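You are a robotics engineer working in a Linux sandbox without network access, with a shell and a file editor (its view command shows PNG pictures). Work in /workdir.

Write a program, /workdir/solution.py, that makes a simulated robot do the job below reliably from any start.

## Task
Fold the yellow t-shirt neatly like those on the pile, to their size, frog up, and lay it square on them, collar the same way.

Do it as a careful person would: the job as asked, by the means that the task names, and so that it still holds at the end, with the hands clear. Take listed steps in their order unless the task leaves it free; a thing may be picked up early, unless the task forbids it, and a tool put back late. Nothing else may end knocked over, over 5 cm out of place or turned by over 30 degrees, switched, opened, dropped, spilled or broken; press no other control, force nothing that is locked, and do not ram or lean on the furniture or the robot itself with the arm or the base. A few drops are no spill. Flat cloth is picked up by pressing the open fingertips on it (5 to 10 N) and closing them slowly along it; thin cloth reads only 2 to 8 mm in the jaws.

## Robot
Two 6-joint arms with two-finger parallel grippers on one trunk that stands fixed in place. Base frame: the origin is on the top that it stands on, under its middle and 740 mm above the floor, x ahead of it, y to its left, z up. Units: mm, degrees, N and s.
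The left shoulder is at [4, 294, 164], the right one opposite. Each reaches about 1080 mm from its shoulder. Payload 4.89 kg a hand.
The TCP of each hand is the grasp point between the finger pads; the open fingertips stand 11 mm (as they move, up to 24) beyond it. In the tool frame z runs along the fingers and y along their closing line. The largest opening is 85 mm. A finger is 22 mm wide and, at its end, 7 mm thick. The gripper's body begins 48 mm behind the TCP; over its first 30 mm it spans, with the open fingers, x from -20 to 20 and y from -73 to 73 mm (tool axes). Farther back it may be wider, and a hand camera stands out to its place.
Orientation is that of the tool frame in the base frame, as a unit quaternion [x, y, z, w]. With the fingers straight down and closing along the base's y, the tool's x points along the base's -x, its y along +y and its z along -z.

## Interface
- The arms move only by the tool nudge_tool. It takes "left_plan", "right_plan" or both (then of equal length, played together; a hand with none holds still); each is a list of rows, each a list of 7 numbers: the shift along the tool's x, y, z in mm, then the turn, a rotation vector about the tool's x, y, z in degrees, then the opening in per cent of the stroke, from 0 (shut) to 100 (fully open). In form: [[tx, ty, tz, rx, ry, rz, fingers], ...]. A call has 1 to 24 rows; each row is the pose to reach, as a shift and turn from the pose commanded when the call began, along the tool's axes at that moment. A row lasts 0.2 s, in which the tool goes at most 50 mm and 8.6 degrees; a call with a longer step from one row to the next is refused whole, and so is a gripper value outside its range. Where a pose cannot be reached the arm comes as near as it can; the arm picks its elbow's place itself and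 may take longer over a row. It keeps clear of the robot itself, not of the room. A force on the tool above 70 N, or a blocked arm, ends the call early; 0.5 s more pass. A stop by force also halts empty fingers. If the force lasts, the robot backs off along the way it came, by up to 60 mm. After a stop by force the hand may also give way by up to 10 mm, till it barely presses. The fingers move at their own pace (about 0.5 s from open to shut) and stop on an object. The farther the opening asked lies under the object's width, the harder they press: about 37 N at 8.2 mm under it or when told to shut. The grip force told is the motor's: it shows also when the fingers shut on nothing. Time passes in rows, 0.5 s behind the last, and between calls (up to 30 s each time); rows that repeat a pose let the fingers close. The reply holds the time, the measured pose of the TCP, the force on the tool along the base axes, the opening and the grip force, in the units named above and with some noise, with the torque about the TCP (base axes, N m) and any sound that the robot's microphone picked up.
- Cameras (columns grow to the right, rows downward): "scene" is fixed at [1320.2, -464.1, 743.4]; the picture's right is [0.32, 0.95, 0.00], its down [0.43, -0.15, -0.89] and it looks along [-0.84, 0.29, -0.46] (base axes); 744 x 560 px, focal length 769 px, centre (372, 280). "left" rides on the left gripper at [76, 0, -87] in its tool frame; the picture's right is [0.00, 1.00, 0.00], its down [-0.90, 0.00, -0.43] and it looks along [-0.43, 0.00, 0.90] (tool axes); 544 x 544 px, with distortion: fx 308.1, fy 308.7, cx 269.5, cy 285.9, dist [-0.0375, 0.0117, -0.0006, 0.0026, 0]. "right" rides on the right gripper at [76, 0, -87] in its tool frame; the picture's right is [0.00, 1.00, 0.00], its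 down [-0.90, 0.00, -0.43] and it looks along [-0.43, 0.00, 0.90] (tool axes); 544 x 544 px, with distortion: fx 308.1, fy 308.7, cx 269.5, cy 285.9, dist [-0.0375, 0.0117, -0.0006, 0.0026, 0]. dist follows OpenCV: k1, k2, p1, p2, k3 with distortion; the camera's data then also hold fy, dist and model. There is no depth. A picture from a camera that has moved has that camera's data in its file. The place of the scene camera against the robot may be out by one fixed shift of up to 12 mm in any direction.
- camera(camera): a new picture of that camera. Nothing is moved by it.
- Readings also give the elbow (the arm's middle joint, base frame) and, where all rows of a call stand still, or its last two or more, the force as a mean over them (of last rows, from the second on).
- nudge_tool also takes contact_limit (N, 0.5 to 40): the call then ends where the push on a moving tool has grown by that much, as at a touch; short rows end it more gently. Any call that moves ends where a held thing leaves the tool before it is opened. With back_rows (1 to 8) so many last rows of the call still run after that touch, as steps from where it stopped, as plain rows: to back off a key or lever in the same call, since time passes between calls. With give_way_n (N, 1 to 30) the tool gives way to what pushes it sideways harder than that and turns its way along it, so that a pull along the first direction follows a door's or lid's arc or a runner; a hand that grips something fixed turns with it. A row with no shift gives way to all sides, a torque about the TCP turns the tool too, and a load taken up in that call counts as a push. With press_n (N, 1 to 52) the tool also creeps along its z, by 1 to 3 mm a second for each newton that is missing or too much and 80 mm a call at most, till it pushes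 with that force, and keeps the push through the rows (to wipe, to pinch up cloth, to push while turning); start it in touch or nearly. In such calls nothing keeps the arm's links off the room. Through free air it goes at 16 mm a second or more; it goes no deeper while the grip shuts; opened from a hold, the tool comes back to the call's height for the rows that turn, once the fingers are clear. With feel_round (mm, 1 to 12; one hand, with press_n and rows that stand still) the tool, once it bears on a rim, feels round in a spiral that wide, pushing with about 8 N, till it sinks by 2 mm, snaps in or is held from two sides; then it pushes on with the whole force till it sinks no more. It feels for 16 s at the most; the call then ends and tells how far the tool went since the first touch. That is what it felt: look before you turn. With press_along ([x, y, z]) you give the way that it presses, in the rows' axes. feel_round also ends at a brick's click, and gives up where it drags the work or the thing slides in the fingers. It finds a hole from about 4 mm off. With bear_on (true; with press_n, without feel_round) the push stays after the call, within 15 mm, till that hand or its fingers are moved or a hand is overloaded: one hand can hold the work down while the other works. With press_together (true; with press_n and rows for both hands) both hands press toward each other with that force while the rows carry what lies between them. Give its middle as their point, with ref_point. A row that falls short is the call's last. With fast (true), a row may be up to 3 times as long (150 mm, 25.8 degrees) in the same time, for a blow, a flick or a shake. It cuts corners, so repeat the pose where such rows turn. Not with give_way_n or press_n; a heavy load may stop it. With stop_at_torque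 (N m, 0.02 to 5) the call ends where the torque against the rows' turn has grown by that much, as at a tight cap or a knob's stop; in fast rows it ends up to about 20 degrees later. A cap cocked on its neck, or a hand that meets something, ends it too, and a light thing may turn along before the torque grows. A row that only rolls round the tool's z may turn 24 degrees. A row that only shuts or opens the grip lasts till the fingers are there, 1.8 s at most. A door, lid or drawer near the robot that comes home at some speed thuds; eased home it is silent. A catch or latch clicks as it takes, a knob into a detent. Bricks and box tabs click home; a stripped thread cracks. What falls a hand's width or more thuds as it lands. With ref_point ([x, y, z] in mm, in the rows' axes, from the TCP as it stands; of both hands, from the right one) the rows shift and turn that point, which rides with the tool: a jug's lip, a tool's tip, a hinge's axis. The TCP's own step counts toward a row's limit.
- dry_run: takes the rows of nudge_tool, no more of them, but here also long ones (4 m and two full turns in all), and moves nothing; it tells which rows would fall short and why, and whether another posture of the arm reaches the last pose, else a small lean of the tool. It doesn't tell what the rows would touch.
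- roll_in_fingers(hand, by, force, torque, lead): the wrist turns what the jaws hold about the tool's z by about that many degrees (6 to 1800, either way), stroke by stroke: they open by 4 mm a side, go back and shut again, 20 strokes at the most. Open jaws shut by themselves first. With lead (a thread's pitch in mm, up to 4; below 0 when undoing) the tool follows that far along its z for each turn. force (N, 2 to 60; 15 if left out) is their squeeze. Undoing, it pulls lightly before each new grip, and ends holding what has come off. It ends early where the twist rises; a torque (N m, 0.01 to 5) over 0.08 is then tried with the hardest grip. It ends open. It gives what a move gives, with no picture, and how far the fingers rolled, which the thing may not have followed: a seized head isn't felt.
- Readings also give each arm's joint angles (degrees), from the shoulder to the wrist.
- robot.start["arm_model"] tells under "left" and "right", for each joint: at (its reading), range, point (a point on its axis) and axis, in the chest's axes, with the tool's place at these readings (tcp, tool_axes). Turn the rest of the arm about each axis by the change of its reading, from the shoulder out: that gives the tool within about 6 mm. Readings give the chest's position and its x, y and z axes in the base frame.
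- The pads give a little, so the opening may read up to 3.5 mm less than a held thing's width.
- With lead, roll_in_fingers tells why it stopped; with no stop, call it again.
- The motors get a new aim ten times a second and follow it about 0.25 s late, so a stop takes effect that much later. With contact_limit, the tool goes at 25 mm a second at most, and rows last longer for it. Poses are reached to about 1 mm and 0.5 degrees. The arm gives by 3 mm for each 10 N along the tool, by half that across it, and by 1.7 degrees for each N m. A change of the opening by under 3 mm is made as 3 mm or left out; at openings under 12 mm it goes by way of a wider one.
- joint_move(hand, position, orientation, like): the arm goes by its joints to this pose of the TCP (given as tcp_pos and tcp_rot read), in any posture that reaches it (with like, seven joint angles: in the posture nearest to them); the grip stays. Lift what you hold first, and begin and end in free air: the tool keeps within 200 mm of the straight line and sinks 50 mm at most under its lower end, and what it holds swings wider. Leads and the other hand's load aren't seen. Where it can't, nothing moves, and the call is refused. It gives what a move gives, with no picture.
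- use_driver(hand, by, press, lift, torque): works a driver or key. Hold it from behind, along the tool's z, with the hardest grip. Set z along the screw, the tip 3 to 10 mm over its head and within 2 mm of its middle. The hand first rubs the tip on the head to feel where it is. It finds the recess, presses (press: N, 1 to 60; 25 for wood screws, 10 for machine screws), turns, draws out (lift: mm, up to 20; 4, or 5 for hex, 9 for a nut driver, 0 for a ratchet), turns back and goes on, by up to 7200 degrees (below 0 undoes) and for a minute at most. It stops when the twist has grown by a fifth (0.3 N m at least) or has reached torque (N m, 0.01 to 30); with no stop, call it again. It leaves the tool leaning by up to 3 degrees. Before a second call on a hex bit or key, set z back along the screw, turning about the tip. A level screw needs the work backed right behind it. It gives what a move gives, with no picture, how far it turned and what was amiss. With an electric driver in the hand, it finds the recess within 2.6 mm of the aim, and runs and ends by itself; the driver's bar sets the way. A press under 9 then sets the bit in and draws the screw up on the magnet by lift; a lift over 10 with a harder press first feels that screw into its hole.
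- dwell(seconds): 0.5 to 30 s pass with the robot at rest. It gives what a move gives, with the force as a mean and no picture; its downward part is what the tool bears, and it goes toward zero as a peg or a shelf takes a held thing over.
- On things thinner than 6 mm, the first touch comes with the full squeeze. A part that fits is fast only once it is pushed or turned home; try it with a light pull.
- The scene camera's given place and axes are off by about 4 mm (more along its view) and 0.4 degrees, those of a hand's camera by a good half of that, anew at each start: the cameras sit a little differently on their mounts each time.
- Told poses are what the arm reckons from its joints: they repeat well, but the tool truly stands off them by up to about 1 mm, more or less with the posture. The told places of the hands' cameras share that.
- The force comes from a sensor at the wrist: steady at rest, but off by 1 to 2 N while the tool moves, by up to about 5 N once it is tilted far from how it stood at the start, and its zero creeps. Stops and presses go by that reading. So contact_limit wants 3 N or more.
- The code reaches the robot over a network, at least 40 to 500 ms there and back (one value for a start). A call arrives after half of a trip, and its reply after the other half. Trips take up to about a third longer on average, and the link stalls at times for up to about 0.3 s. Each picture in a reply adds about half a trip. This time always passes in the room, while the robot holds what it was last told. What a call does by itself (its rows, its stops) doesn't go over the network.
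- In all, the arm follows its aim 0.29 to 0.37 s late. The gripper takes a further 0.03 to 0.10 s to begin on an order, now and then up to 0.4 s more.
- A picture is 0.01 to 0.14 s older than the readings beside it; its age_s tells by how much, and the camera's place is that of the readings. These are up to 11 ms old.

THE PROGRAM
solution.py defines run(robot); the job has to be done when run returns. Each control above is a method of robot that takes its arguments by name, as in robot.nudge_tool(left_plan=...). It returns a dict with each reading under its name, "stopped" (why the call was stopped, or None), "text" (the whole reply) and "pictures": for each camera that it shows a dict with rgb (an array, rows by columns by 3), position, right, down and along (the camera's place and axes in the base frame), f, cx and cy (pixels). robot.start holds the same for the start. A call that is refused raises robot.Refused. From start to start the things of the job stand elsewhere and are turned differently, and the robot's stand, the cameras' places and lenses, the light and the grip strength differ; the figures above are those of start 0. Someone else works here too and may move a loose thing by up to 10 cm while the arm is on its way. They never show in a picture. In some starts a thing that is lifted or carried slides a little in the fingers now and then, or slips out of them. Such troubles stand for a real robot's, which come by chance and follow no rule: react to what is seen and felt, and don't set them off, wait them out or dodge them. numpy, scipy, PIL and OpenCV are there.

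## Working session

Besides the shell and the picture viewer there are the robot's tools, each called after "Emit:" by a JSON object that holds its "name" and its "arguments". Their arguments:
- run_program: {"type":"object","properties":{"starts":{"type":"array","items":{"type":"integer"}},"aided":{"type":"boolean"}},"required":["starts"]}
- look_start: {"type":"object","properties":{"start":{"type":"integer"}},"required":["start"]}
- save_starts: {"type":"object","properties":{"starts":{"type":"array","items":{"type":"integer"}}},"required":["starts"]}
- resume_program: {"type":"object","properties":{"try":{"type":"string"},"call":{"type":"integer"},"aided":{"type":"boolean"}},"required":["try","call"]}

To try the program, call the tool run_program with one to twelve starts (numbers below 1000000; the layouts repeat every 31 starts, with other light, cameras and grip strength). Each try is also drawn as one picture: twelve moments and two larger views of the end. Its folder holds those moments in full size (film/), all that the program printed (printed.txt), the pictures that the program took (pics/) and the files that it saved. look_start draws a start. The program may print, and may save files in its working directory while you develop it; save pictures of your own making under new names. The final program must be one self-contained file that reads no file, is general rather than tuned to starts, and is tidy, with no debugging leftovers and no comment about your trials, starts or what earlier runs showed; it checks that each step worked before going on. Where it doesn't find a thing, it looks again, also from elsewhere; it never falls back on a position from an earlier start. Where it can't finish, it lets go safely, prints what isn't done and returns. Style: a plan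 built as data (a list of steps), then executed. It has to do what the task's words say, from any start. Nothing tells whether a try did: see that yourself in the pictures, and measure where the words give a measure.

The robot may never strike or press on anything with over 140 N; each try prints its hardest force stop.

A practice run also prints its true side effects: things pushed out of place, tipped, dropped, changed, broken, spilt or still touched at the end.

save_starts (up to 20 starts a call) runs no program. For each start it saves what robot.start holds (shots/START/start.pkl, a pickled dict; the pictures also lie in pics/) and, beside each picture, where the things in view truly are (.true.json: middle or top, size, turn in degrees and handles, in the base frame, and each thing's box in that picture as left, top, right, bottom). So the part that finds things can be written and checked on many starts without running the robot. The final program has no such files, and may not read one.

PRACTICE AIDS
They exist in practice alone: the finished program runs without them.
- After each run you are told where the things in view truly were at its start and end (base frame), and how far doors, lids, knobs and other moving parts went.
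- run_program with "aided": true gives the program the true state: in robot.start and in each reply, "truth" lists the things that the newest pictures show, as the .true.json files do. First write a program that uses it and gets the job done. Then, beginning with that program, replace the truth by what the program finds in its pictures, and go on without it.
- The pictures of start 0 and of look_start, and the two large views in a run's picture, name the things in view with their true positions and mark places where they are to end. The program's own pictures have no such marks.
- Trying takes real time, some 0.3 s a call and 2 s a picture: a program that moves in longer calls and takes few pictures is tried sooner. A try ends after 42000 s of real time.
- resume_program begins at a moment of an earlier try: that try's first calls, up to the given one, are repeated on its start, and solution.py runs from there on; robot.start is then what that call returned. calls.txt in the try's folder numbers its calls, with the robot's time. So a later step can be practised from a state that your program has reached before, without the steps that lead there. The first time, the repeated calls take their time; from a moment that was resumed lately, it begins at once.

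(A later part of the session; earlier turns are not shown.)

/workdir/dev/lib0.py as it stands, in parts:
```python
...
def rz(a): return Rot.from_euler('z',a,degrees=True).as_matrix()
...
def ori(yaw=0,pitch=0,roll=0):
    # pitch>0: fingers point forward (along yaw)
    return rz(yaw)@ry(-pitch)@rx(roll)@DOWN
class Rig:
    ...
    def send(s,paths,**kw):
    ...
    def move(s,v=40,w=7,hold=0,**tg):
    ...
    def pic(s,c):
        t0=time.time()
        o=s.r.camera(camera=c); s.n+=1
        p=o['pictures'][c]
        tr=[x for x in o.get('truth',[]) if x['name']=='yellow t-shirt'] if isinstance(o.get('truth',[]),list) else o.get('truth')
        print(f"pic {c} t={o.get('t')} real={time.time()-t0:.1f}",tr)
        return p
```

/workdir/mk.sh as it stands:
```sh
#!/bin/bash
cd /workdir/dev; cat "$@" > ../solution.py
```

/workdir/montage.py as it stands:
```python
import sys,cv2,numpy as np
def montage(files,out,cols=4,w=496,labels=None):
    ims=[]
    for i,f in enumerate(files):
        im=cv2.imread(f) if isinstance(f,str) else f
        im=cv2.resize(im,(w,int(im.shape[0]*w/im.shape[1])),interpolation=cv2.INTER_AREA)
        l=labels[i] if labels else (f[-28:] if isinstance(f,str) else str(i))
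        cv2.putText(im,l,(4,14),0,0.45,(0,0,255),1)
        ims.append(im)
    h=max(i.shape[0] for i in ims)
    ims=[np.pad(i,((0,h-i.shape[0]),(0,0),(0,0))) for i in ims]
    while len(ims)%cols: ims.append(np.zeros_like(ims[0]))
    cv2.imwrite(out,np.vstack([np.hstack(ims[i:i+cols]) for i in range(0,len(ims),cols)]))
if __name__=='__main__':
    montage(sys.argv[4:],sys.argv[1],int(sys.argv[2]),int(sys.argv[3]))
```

```bash
cd /workdir; ls -R runs/004_start0; cat runs/004_start0/printed.txt | cut -c1-420; cat runs/004_start0/calls.txt | cut -c1-200; python3 montage.py view/a.png 3 620 runs/004_start0/pics/*.png
```

```text
runs/004_start0:
calls.txt
film
film.png
pics
printed.txt
solution.py

runs/004_start0/film:
00_0s.png
01_0s.png
02_6s.png
03_6s.png
04_6s.png
05_12s.png
06_12s.png
07_17s.png
08_17s.png
09_17s.png
10_20s.png
11_20s.png

runs/004_start0/pics:
000_left.json
000_left.png
000_right.json
000_right.png
000_scene.json
000_scene.png
002_left.json
002_left.png
003_right.json
003_right.png
006_right.json
006_right.png
010_right.json
010_right.png
012_scene.json
012_scene.png
014_left.json
014_left.png
[{'name': 'yellow t-shirt', 'centre': [414.0, -74.0, 26.0], 'corners': [[291.0, -18.0, 8.0], [416.0, -189.0, 8.0], [531.0, -73.0, 5.0], [450.0, 20.0, 31.0]], 'top_z': 73.0, 'own_corners': [[395.0, -73.0, 1.0], [445.0, -117.0, 1.0], [477.0, -145.0, 5.0], [329.0, -24.0, 1.0]], 'lies_open': 0.24, 'neck': [450.0, -183.0, 1.0]}, {'name': 'empty portion cup', 'centre': [534.0, -584.0, 15.0], 'size': [42.0, 41.0, 30.0], 'ya
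  t=2.4 real=7.9 left at [379.6 150.4 450.5] err [-0.4  0.4  0.5] F [0.3, -0.2, -0.2] w 85.2 gf 0.2 q [19.4, -5.6, 0.0, 78.1, 63.0, 86.7, 19.2] stop None pics []
  t=2.4 real=7.9 right at [ 419.9 -249.4  450.2] err [-0.1  0.6  0.2] F [0.1, -0.2, -1.1] w 85.2 gf 0.0 q [5.1, -7.6, 0.0, 79.7, 62.2, 89.1, 4.8] stop None pics []
t: 2.4
left_tcp_pos: [379.6, 150.4, 450.5]
left_tcp_rot: [0.0, 0.996, 0.0, -0.087]
left_force: [0.3, -0.2, -0.2]
left_ft_torque: [0.04, 0.04, 0.01]
left_gripper_width: 85.2
left_finger_force: 0.2
left_joint angles: [19.4, -5.6, 0.0, 78.1, 63.0, 86.7, 19.2]
left_elbow: [17.8, 427.0, 587.0]
right_tcp_pos: [419.9, -249.4, 450.2]
right_tcp_rot: [-0.002, 0.996, 0.001, -0.086]
right_force: [0.1, -0.2, -1.1]
right_ft_torque: [0.04, 0.05, -0.02]
right_gripper_width: 85.2
right_finger_force: 0.0
right_joint angles: [5.1, -7.6, 0.0, 79.7, 62.2, 89.1, 4.8]
right_elbow: [2.9, -417.8, 584.9]
left joints allow a turn about the tool's z of: [190.0, -150.0]
right joints allow a turn about the tool's z of: [170.0, -180.0]
chest position: [-0.1, 0.1, 164.0]
chest axes: [[1.0, 0.0001, 0.0], [-0.0001, 1.0, 0.0], [0.0, 0.0, 1.0]]
pic left t=None real=1.4 [{'name': 'yellow t-shirt', 'centre': [414.0, -74.0, 26.0], 'corners': [[291.0, -18.0, 8.0], [416.0, -189.0, 8.0], [531.0, -73.0, 5.0], [450.0, 20.0, 31.0]], 'top_z': 73.0, 'own_corners': [[395.0, -73.0, 1.0], [445.0, -117.0, 1.0], [477.0, -145.0, 5.0], [329.0, -24.0, 1.0]], 'lies_open': 0.24, 'neck': [450.0, -183.0, 1.0]}]
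pic right t=None real=1.4 [{'name': 'yellow t-shirt', 'centre': [414.0, -74.0, 26.0], 'corners': [[291.0, -18.0, 8.0], [416.0, -189.0, 8.0], [531.0, -73.0, 5.0], [450.0, 20.0, 31.0]], 'top_z': 73.0, 'own_corners': [[395.0, -73.0, 1.0], [445.0, -117.0, 1.0], [477.0, -145.0, 5.0], [329.0, -24.0, 1.0]], 'lies_open': 0.24, 'neck': [450.0, -183.0, 1.0]}]
  t=5.7 real=13.0 right at [414.1 -74.3  89.5] err [ 0.1 -0.3 -0.5] F [-0.4, 0.0, 0.1] w 51.2 gf 0.1 q [28.6, 10.3, 0.0, 119.4, 129.4, 90.0, 28.5] stop None pics []
  t=5.7 real=13.0 left at [399.8 299.9 399.5] err [-0.2 -0.1 -0.5] F [-0.1, -0.4, 0.1] w 85.2 gf 0.0 q [-2.3, -20.5, 0.0, 98.8, 78.2, 90.0, -2.4] stop None pics []
pic right t=None real=3.7 [{'name': 'yellow t-shirt', 'centre': [414.0, -74.0, 26.0], 'corners': [[291.0, -18.0, 8.0], [416.0, -189.0, 8.0], [531.0, -73.0, 5.0], [450.0, 20.0, 31.0]], 'top_z': 73.0, 'own_corners': [[395.0, -73.0, 1.0], [445.0, -117.0, 1.0], [477.0, -145.0, 5.0], [329.0, -24.0, 1.0]], 'lies_open': 0.24, 'neck': [450.0, -183.0, 1.0]}]
  t=9.1 real=70.9 right at [414.9 -73.6  38.3] err [ 0.9  0.4 28.3] F [-0.2, 0.0, 4.4] w 51.2 gf 0.1 q [28.7, 16.0, 0.0, 122.2, 137.9, 90.1, 28.6] stop stopped in row 7 (right hand): the force on the tool changed by as much as was asked; the commanded pose now lies on the row's line, as far along as the tool got pics []
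t: 9.1
left_tcp_pos: [399.7, 299.8, 399.5]
left_tcp_rot: [0.001, 1.0, 0.0, -0.001]
left_force: [0.0, -0.3, -0.1]
left_ft_torque: [0.06, -0.02, 0.03]
left_gripper_width: 85.2
left_finger_force: 0.1
left_joint angles: [-2.3, -20.5, 0.0, 98.8, 78.2, 90.0, -2.4]
left_elbow: [-88.1, 406.9, 562.1]
right_tcp_pos: [414.9, -73.6, 38.3]
right_tcp_rot: [-0.001, 1.0, -0.002, -0.001]
right_force: [-0.2, 0.0, 4.4]
right_ft_torque: [-0.03, -0.01, -0.03]
right_gripper_width: 51.2
right_finger_force: 0.1
right_joint angles: [28.7, 16.0, 0.0, 122.2, 137.9, 90.1, 28.6]
right_elbow: [159.2, -357.9, 573.0]
right joints allow a turn about the tool's z of: [140.0, -200.0]
chest position: [-0.0, 0.1, 164.0]
chest axes: [[1.0, 0.0, 0.0001], [0.0, 1.0, 0.0], [-0.0001, 0.0, 1.0]]
stopped in row 7 (right hand): the force on the tool changed by as much as was asked; the commanded pose now lies on the row's line, as far along as the tool got
  t=11.9 real=104.6 right at [414.3 -74.   40.4] err [-0.6 -0.4  2.1] F [-1.5, -1.7, 8.4] w 10.4 gf 34.8 q [28.8, 15.7, 0.0, 122.2, 137.8, 90.4, 28.8] stop None pics []
pic right t=None real=6.4 [{'name': 'yellow t-shirt', 'centre': [414.0, -72.0, 16.0], 'corners': [[286.0, -17.0, 8.0], [437.0, -190.0, 2.0], [533.0, -72.0, 5.0], [376.0, 23.0, 8.0]], 'top_z': 54.0, 'own_corners': [[389.0, -73.0, 1.0], [448.0, -111.0, 1.0], [478.0, -138.0, 8.0], [328.0, -24.0, 1.0]], 'lies_open': 0.24, 'neck': [455.0, -183.0, 2.0]}]
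  t=16.4 real=117.2 right at [412.3 -76.9 598.5] err [-1.7 -2.9 -1.5] F [-0.3, -0.3, -0.6] w 9.6 gf 32.5 q [28.4, 10.8, 0.0, 37.8, 48.5, 90.0, 28.3] stop None pics []
pic scene t=None real=3.3 [{'name': 'yellow t-shirt', 'centre': [411.0, -72.0, 497.0], 'corners': [[342.0, -115.0, 504.0], [480.0, -126.0, 535.0], [489.0, -24.0, 361.0], [358.0, -2.0, 475.0]], 'top_z': 599.0, 'own_corners': [[383.0, -28.0, 335.0], [386.0, -77.0, 333.0], [486.0, -67.0, 512.0], [344.0, -75.0, 444.0]], 'lies_open': 0.14, 'neck': [465.0, -130.0, 473.0]}]
  t=19.7 real=64.3 left at [399.6 308.6 355.9] err [ -0.4 -41.4  55.9] F [-0.5, -0.2, 0.0] w 85.2 gf 0.1 q [-26.0, -33.4, 0.0, 116.2, 83.3, 61.7, -62.3] stop stopped in row 9 (left hand): the arm was blocked (forearm on something outside); the commanded pose is now the measured one pics []
t: 19.7
left_tcp_pos: [399.6, 308.6, 355.9]
left_tcp_rot: [0.303, 0.921, -0.173, 0.173]
left_force: [-0.5, -0.2, 0.0]
left_ft_torque: [0.1, -0.07, 0.04]
left_gripper_width: 85.2
left_finger_force: 0.1
left_joint angles: [-26.0, -33.4, 0.0, 116.2, 83.3, 61.7, -62.3]
left_elbow: [-146.8, 310.9, 519.1]
right_tcp_pos: [412.4, -76.9, 598.5]
right_tcp_rot: [-0.002, 1.0, 0.0, -0.001]
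right_force: [-0.2, -0.2, -0.3]
right_ft_torque: [0.02, -0.03, 0.02]
right_gripper_width: 9.6
right_finger_force: 32.1
right_joint angles: [28.4, 10.8, 0.0, 37.8, 48.5, 90.0, 28.3]
right_elbow: [127.1, -376.2, 582.1]
left joints allow a turn about the tool's z of: [110.0, -230.0]
the left forearm leant on something, up to 33 N
chest position: [-0.0, 0.1, 164.0]
chest axes: [[1.0, 0.0, 0.0], [0.0, 1.0, 0.0], [0.0, 0.0, 1.0]]
stops so far: 1
stopped in row 9 (left hand): the arm was blocked (forearm on something outside); the commanded pose is now the measured one
pic left t=None real=4.3 [{'name': 'yellow t-shirt', 'centre': [411.0, -72.0, 497.0], 'corners': [[342.0, -115.0, 504.0], [480.0, -126.0, 535.0], [489.0, -25.0, 361.0], [358.0, -2.0, 475.0]], 'top_z': 599.0, 'own_corners': [[383.0, -28.0, 335.0], [386.0, -76.0, 333.0], [486.0, -67.0, 512.0], [343.0, -75.0, 444.0]], 'lies_open': 0.14, 'neck': [465.0, -130.0, 473.0]}]
1 2.4 s nudge_tool
2 2.5 s camera
3 2.7 s camera
4 5.7 s nudge_tool
5 5.8 s camera
6 9.1 s nudge_tool
7 11.9 s nudge_tool
8 12.1 s camera
9 16.4 s nudge_tool
10 16.5 s camera
11 19.7 s nudge_tool
12 19.8 s camera
```

View /workdir/runs/004_start0/film.png

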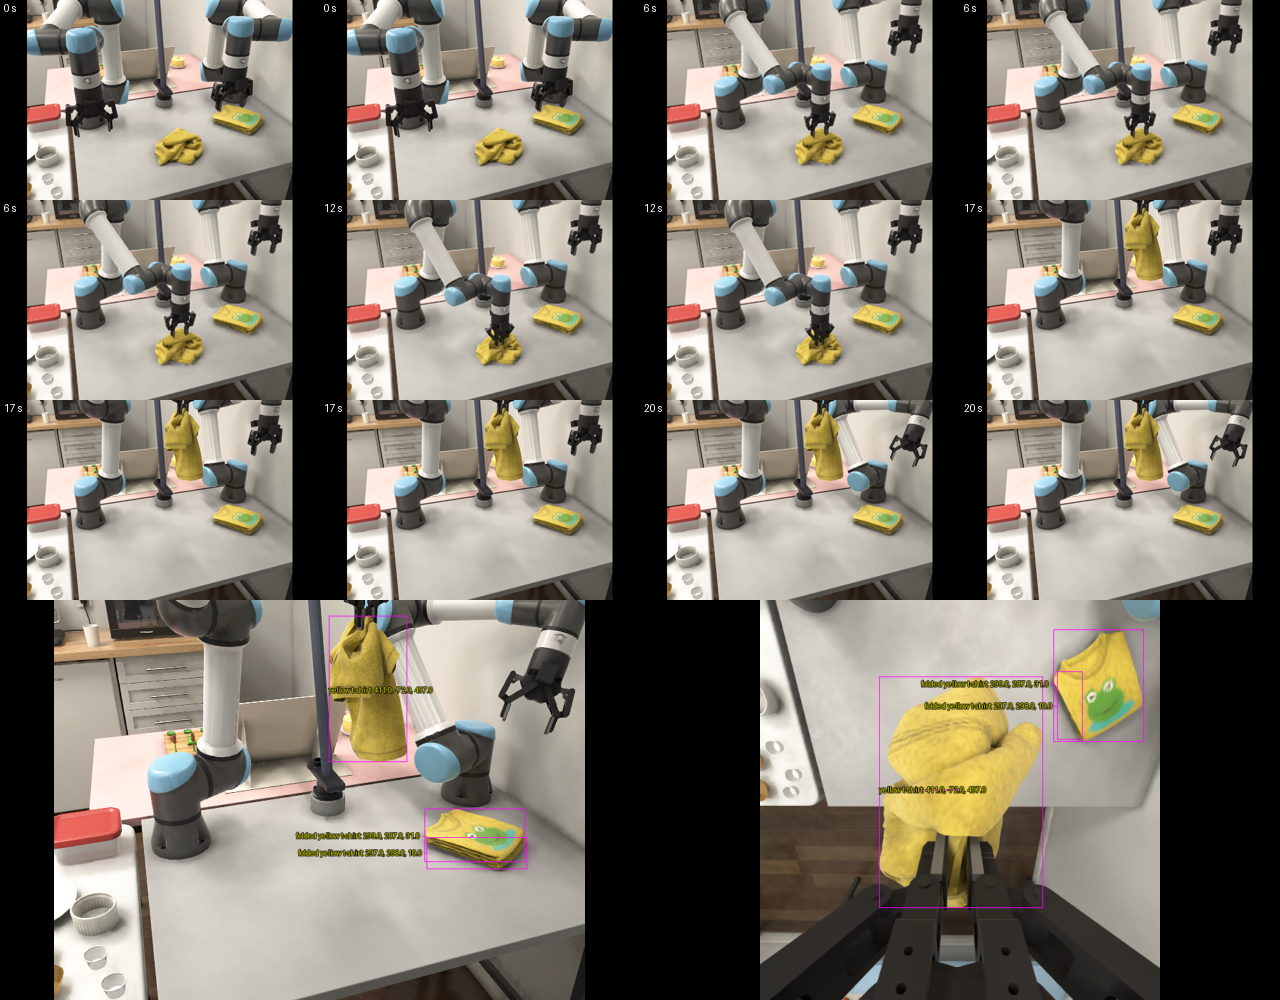

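View /workdir/view/a.png

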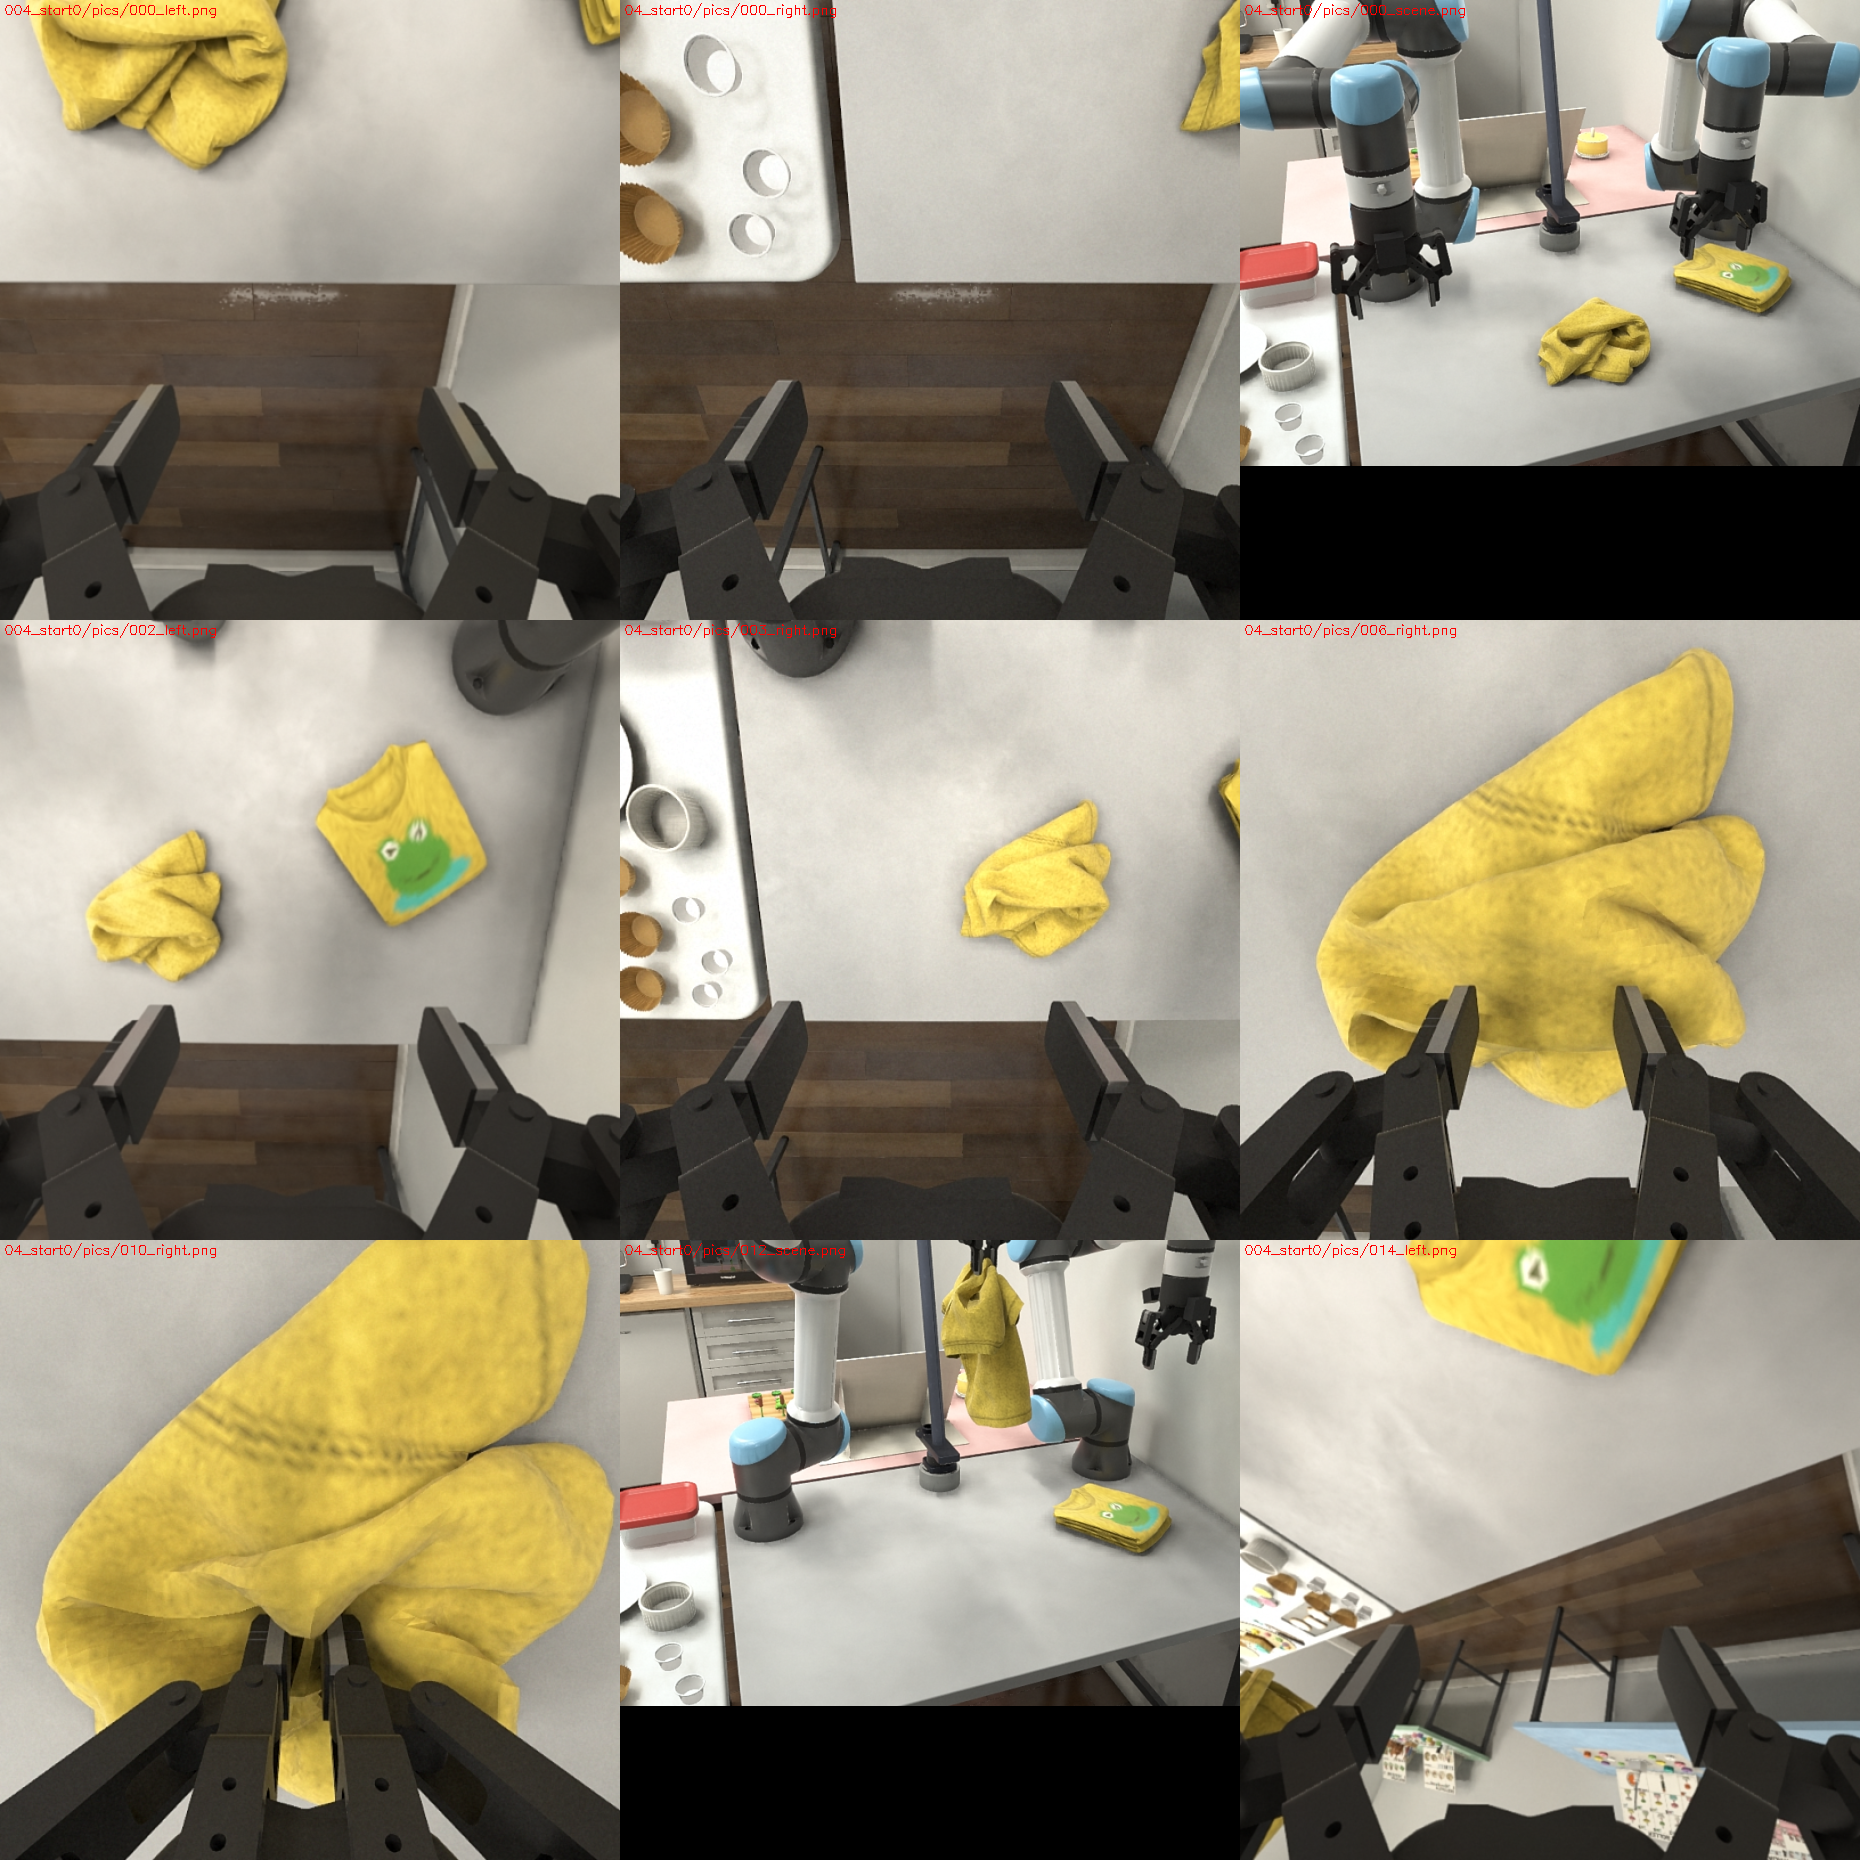

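```bash
which gcc g++ cc clang tcc rustc go as ld make node java; python3 -V; python3 - <<'E'
import pkgutil
print(sorted(m.name for m in pkgutil.iter_modules() if 'site-packages' in getattr(m.module_finder,'path','') or 'dist-packages' in getattr(m.module_finder,'path','')))
import numpy as np,time
a=np.random.rand(2000,2000).astype('f');t=time.time();a@a;print(16/(time.time()-t),'GFLOPS')
E
lscpu | grep -E "Model name|Flags" | cut -c1-900
cd /workdir; python3 - <<'E'
import json
for i in range(33):
    s={}
    for c in ['scene','left','right']:
        for x in json.load(open(f'shots/{i}/pics/000_{c}.true.json'))['things']:
            s.setdefault(x['name'],x)
    p=s.get('folded yellow t-shirt',{})
    d=s.get('sprinkle dish',{}).get('centre'); 
    print(i,d,s.get('empty portion cup',{}).get('centre'),p.get('centre'),p.get('yaw'))
E
```

```text
Python 3.13.15
['OpenGL', 'PIL', 'absl', 'etils', 'fsspec', 'glfw', 'importlib_resources', 'mujoco', 'numpy', 'scipy', 'typing_extensions', 'zipp']
329.10698732786693 GFLOPS
0 [320.0, -620.0, 23.0] [534.0, -584.0, 15.0] None None
1 [280.0, 620.0, 23.0] None None None
2 None None None None
3 None [534.0, -584.0, 15.0] [342.0, 301.0, 31.0] 70.0
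4 None [534.0, -584.0, 15.0] [309.0, 293.0, 31.0] 72.0
5 None [484.0, -584.0, 15.0] [372.0, 277.0, 31.0] 85.0
6 [320.0, -620.0, 23.0] [534.0, -584.0, 15.0] None None
7 None [490.0, -610.0, 15.0] [212.0, 213.0, 31.0] 65.0
8 None [534.0, -584.0, 15.0] [374.0, 317.0, 31.0] 108.0
9 None [534.0, -584.0, 15.0] [462.0, 187.0, 31.0] 90.0
10 [320.0, -620.0, 23.0] [534.0, -584.0, 15.0] [424.0, 325.0, 31.0] 109.0
11 [320.0, -620.0, 23.0] [534.0, -584.0, 15.0] [403.0, 326.0, 31.0] 106.0
12 [280.0, 620.0, 23.0] None [313.0, -224.0, 31.0] -66.0
13 None [534.0, -584.0, 15.0] [428.0, 215.0, 31.0] 122.0
14 [320.0, -620.0, 23.0] [534.0, -584.0, 15.0] [403.0, 187.0, 31.0] 84.0
15 [280.0, 620.0, 23.0] None [285.0, -206.0, 31.0] -63.0
16 [280.0, 620.0, 23.0] None [216.0, -214.0, 31.0] -113.0
17 [280.0, 620.0, 23.0] None None None
18 [320.0, -620.0, 23.0] [534.0, -584.0, 15.0] [415.0, 320.0, 31.0] 103.0
19 [320.0, -620.0, 23.0] [534.0, -584.0, 15.0] [380.0, 233.0, 31.0] 70.0
20 None [490.0, -610.0, 15.0] [268.0, 255.0, 31.0] 106.0
21 [280.0, 620.0, 23.0] None None None
22 None None None None
23 None [534.0, -584.0, 15.0] [294.0, 189.0, 31.0] 94.0
24 [280.0, 620.0, 23.0] None None None
25 None [534.0, -584.0, 15.0] [398.0, 250.0, 31.0] 85.0
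26 None [434.0, -584.0, 15.0] [330.0, 169.0, 31.0] 113.0
27 [370.0, -620.0, 23.0] [584.0, -584.0, 15.0] [417.0, 209.0, 31.0] 77.0
28 None [584.0, -584.0, 15.0] [435.0, 227.0, 31.0] 73.0
29 [280.0, 620.0, 23.0] None [281.0, -239.0, 31.0] -93.0
30 [280.0, 620.0, 23.0] None None None
31 [320.0, -620.0, 23.0] [534.0, -584.0, 15.0] [299.0, 287.0, 31.0] 125.0
32 [280.0, 620.0, 23.0] None [160.0, -185.0, 31.0] -87.0which: no gcc in (/usr/local/sbin:/usr/local/bin:/usr/sbin:/usr/bin:/sbin:/bin)
which: no g++ in (/usr/local/sbin:/usr/local/bin:/usr/sbin:/usr/bin:/sbin:/bin)
which: no cc in (/usr/local/sbin:/usr/local/bin:/usr/sbin:/usr/bin:/sbin:/bin)
which: no clang in (/usr/local/sbin:/usr/local/bin:/usr/sbin:/usr/bin:/sbin:/bin)
which: no tcc in (/usr/local/sbin:/usr/local/bin:/usr/sbin:/usr/bin:/sbin:/bin)
which: no rustc in (/usr/local/sbin:/usr/local/bin:/usr/sbin:/usr/bin:/sbin:/bin)
which: no go in (/usr/local/sbin:/usr/local/bin:/usr/sbin:/usr/bin:/sbin:/bin)
which: no as in (/usr/local/sbin:/usr/local/bin:/usr/sbin:/usr/bin:/sbin:/bin)
which: no ld in (/usr/local/sbin:/usr/local/bin:/usr/sbin:/usr/bin:/sbin:/bin)
which: no make in (/usr/local/sbin:/usr/local/bin:/usr/sbin:/usr/bin:/sbin:/bin)
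which: no node in (/usr/local/sbin:/usr/local/bin:/usr/sbin:/usr/bin:/sbin:/bin)
which: no java in (/usr/local/sbin:/usr/local/bin:/usr/sbin:/usr/bin:/sbin:/bin)
bash: lscpu: command not found
```

```bash
cd /workdir/dev; cat > kin.py <<'E'
def ik(hand,p,R):
    s=1. if hand=='left' else -1.
    B=np.array([60.,420.*s,164.]); z=R[:,2]; W=p-242*z-B
    r=np.hypot(W[0],W[1])
    if r<150: return None
    th=np.arctan2(W[1],W[0])+s*np.arcsin(134/r)
    h=np.array([np.cos(th),np.sin(th),0]); n=np.array([-h[1],h[0],0])
    a=np.cross(z,n); a/=np.linalg.norm(a)
    V=W-100*a; u,w=V@h,V[2]; d=np.hypot(u,w)
    if d>812: return None
    q4=np.arccos((d*d-425**2-392**2)/(2*425*392))
    q2=np.arctan2(u,w)-np.arctan2(392*np.sin(q4),425+392*np.cos(q4))
    q5=q2+q4-np.arctan2(-a[2],a@h)
    q6=np.arccos(-s*(z@n))
    x=-R[:,0]; q7=-s*np.arctan2(np.cross(a,x)@z,a@x)
    q=np.degrees([-s*th,q2,q4,q5,q6,q7])
    E=B+425*(np.sin(q2)*h+np.cos(q2)*np.array([0,0,1.]))
    pts=dict(sh=B-s*138*n,el0=E-s*138*n,el=E-s*7*n,w1=B+u*h+[0,0,w]-s*7*n,w2=B+u*h+[0,0,w]-s*134*n,w3=W+B,tcp=p)
    return q,pts
E
cat lib0.py kin.py > /tmp/t.py; cat >> /tmp/t.py <<'E'
for h,p,qq in [('left',[399.6, 308.6, 355.9],[0.303, 0.921, -0.173, 0.173]),('right',[419.9, -249.4, 450.2],[-0.002, 0.996, 0.001, -0.086]),('left',[379.6, 150.4, 450.5],[0.0, 0.996, 0.0, -0.087])]:
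    print(ik(h,np.array(p),Rot.from_quat(qq).as_matrix()))
for h,p,R in [('left',[350,120,420],ori(0,-15,-55)),('left',[350,120,420],ori(0,-15,55)),('right',[350,-250,620],ori(0)),('right',[350,-480,620],ori(0)),('left',[350,0,620],ori(0)),('left',[350,-100,500],ori(0)),('left',[350,-400,25],ori(0)),('right',[350,-480,25],ori(0)),('right',[250,-400,25],ori(0))]:
    print(h,p,R[:,2],ik(h,np.array(p,float),R))
E
python3 /tmp/t.py; python3 -c "import mujoco; print(mujoco.__version__)"
```

```text
(array([-26. , -33.4, 116.2,  83.2,  61.7, -62.3]), {'sh': array([120.4, 295.9, 164. ]), 'el0': array([-90. , 193.5, 518.8]), 'el': array([-147.3,  311.3,  518.8]), 'w1': array([202.4, 481.5, 568.1]), 'w2': array([257.9, 367.3, 568.1]), 'w3': array([347.8, 411.1, 568.9]), 'tcp': array([399.6, 308.6, 355.9])})
(array([ 5.1, -7.7, 79.8, 62.3, 89. ,  4.8]), {'sh': array([  47.8, -282.5,  164. ]), 'el0': array([  -8.7, -287.6,  585.2]), 'el': array([   2.9, -418. ,  585.2]), 'w1': array([ 374.5, -385. ,  705.7]), 'w2': array([ 363.2, -258.5,  705.7]), 'w3': array([ 461.4, -249.8,  688.6]), 'tcp': array([ 419.9, -249.4,  450.2])})
(array([19.4, -5.6, 78.1, 63. , 86.7, 19.2]), {'sh': array([ 14.1, 289.9, 164. ]), 'el0': array([-25.3, 303.7, 586.9]), 'el': array([ 18.3, 427.3, 586.9]), 'w1': array([370.8, 303. , 705.2]), 'w2': array([328.5, 183.2, 705.2]), 'w3': array([421.6, 150.4, 688.8]), 'tcp': array([379.6, 150.4, 450.5])})
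left [350, 120, 420] [-0.1 -0.8 -0.6] (array([ -5.8, -23.3, 107.8,  61.9,  36.9,  -9.3]), {'sh': array([ 73.9, 282.7, 164. ]), 'el0': array([-93.7, 265.8, 554.2]), 'el': array([-106.9,  396.1,  554.2]), 'w1': array([281.3, 435.3, 592.4]), 'w2': array([294. , 309. , 592.4]), 'w3': array([385.9, 318.2, 554.1]), 'tcp': array([350., 120., 420.])})
left [350, 120, 420] [-0.1  0.8 -0.6] (array([ 43.8,  17.8,  63.1,  30.2, 119.2,  50. ]), {'sh': array([-35.5, 320.4, 164. ]), 'el0': array([ 58. , 230.7, 568.7]), 'el': array([148.7, 325.2, 568.7]), 'w1': array([428. ,  57.4, 631.3]), 'w2': array([340.1, -34.3, 631.3]), 'w3': array([385.9, -78.2, 554.1]), 'tcp': array([350., 120., 420.])})
right [350, -250, 620] [ 0.  0. -1.] (array([ 6.9, -9.2, 53.9, 44.7, 90. ,  6.9]), {'sh': array([  43.5, -283. ,  164. ]), 'el0': array([ -23.7, -291.1,  583.6]), 'el': array([  -8. , -421.2,  583.6]), 'w1': array([ 265.9, -388.1,  862. ]), 'w2': array([ 250.7, -262. ,  862. ]), 'w3': array([ 350., -250.,  862.]), 'tcp': array([ 350., -250.,  620.])})
right [350, -480, 620] [ 0.  0. -1.] (array([-38.6, -14.2,  57.3,  43.2,  90. , -38.6]), {'sh': array([ 146.1, -312.1,  164. ]), 'el0': array([  64.7, -247.2,  576.1]), 'el': array([ -17. , -349.6,  576.1]), 'w1': array([ 192.6, -516.9,  862. ]), 'w2': array([ 271.8, -417.6,  862. ]), 'w3': array([ 350., -480.,  862.]), 'tcp': array([ 350., -480.,  620.])})
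left [350, 0, 620] [ 0.  0. -1.] (array([40.2, 18.4, 22.9, 41.3, 90. , 40.2]), {'sh': array([-29. , 314.5, 164. ]), 'el0': array([ 73.4, 228.1, 567.3]), 'el': array([157.9, 328.3, 567.3]), 'w1': array([355.5, 161.6, 862. ]), 'w2': array([273.6,  64.5, 862. ]), 'w3': array([350.,   0., 862.]), 'tcp': array([350.,   0., 620.])})
left [350, -100, 500] [ 0.  0. -1.] (array([47.8, 17.6, 46.3, 63.8, 90. , 47.8]), {'sh': array([-42.3, 327.4, 164. ]), 'el0': array([ 43.8, 232.3, 569.2]), 'el': array([140.9, 320.2, 569.2]), 'w1': array([377. ,  59.4, 742. ]), 'w2': array([282.9, -25.9, 742. ]), 'w3': array([ 350., -100.,  742.]), 'tcp': array([ 350., -100.,  500.])})
left [350, -400, 25] [ 0.  0. -1.] (array([ 61.7,  62.8,  40.6, 103.4,  90. ,  61.7]), {'sh': array([-61.5, 354.5, 164. ]), 'el0': array([118. ,  21.7, 358.1]), 'el': array([233.3,  83.9, 358.1]), 'w1': array([ 414.3, -251.7,  267. ]), 'w2': array([ 302.5, -312. ,  267. ]), 'w3': array([ 350., -400.,  267.]), 'tcp': array([ 350., -400.,   25.])})
right [350, -480, 25] [ 0.  0. -1.] (array([-38.6,  -9.1, 153. , 143.9,  90. , -38.6]), {'sh': array([ 146.1, -312.1,  164. ]), 'el0': array([  93.8, -270.4,  583.7]), 'el': array([  12.1, -372.8,  583.7]), 'w1': array([ 192.6, -516.9,  267. ]), 'w2': array([ 271.8, -417.6,  267. ]), 'w3': array([ 350., -480.,  267.]), 'tcp': array([ 350., -480.,   25.])})
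right [250, -400, 25] [ 0.  0. -1.] (array([-38.5, -45.9, 165.4, 119.5,  90. , -38.5]), {'sh': array([ 146., -312.,  164.]), 'el0': array([ -92.7, -122. ,  459.9]), 'el': array([-174.3, -224.5,  459.9]), 'w1': array([  92.7, -437.1,  267. ]), 'w2': array([ 171.8, -337.7,  267. ]), 'w3': array([ 250., -400.,  267.]), 'tcp': array([ 250., -400.,   25.])})
3.10.0
```

```bash
cd /workdir/dev; cat > e2.py <<'E'
def tee(o):
    return [x for x in o['truth'] if x['name']=='yellow t-shirt'][0]
def pinch(g,pts,w=50,z0=45):
    g.move(**{h:[([*p,110],ori(y),w),([*p,z0],None,w)] for h,(p,y) in pts.items()})
    paths={h:[(*g.cmd[h],w)]*6+[(*g.cmd[h],w*(1-i/5)) for i in range(1,6)]+[(*g.cmd[h],0)]*2 for h in pts}
    o=g.send(paths,press_n=7); print(o['text'][-300:])
def run(robot):
    print('wall',time.time())
    g=Rig(robot); T=tee(robot.start); c=np.array(T['centre'][:2]); oc=np.array(T['own_corners'])[:,:2]
    # heap frame from start 0
    ref=np.array([[395.0, -73.0], [445.0, -117.0], [477.0, -145.0], [329.0, -24.0]])
    d0=ref[2]-ref[3]; d=oc[2]-oc[3]; a=np.degrees(np.arctan2(d[1],d[0])-np.arctan2(d0[1],d0[0]))
    M=lambda p: c+rz(a)[:2,:2]@(np.array(p)-[414,-74])
    var={414:'A',345:'B',366:'C'}[int(c[0])]
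    print(var,a)
    if var=='A':
        pinch(g,{'left':(M([312,-28]),-35),'right':(M([468,-168]),-35)})
        g.pic('left'); g.pic('right')
        g.move(left=[([312,-28,200],None,0),([400,0,470],ori(0),0)],right=[([468,-168,200],None,0),([400,-300,470],ori(0),0)],v=48,hold=2)
        g.pic('scene')
        g.move(left=([400,40,470],ori(0),0),right=([400,-340,470],ori(0),0),hold=2)
        g.pic('scene')
    else:
        p,y=(M([312,-28]),-35+a) if var=='B' else (M([512,-72]),a)
        g.move(left=([350,120,420],ori(0,-15,-55),100),right=([*p,150],ori(y),50))
        pinch(g,{'right':(p,y)})
        g.pic('right')
        g.move(right=[([*p,200],None,0),([380,-330,600],ori(0),0)],v=48,hold=2)
        g.pic('scene'); g.pic('left')
        g.move(right=[([380,-360,480],None,0),([380,-200,250],None,0),([380,60,50],None,0)],left=[([350,250,450],ori(0,-15,-20),100)]+[(None,None,None)]*2,v=48,hold=1)
        g.pic('scene'); g.pic('left')
    print('wall',time.time())
E
/workdir/mk.sh lib0.py e2.py
```

```text
(no output)
```

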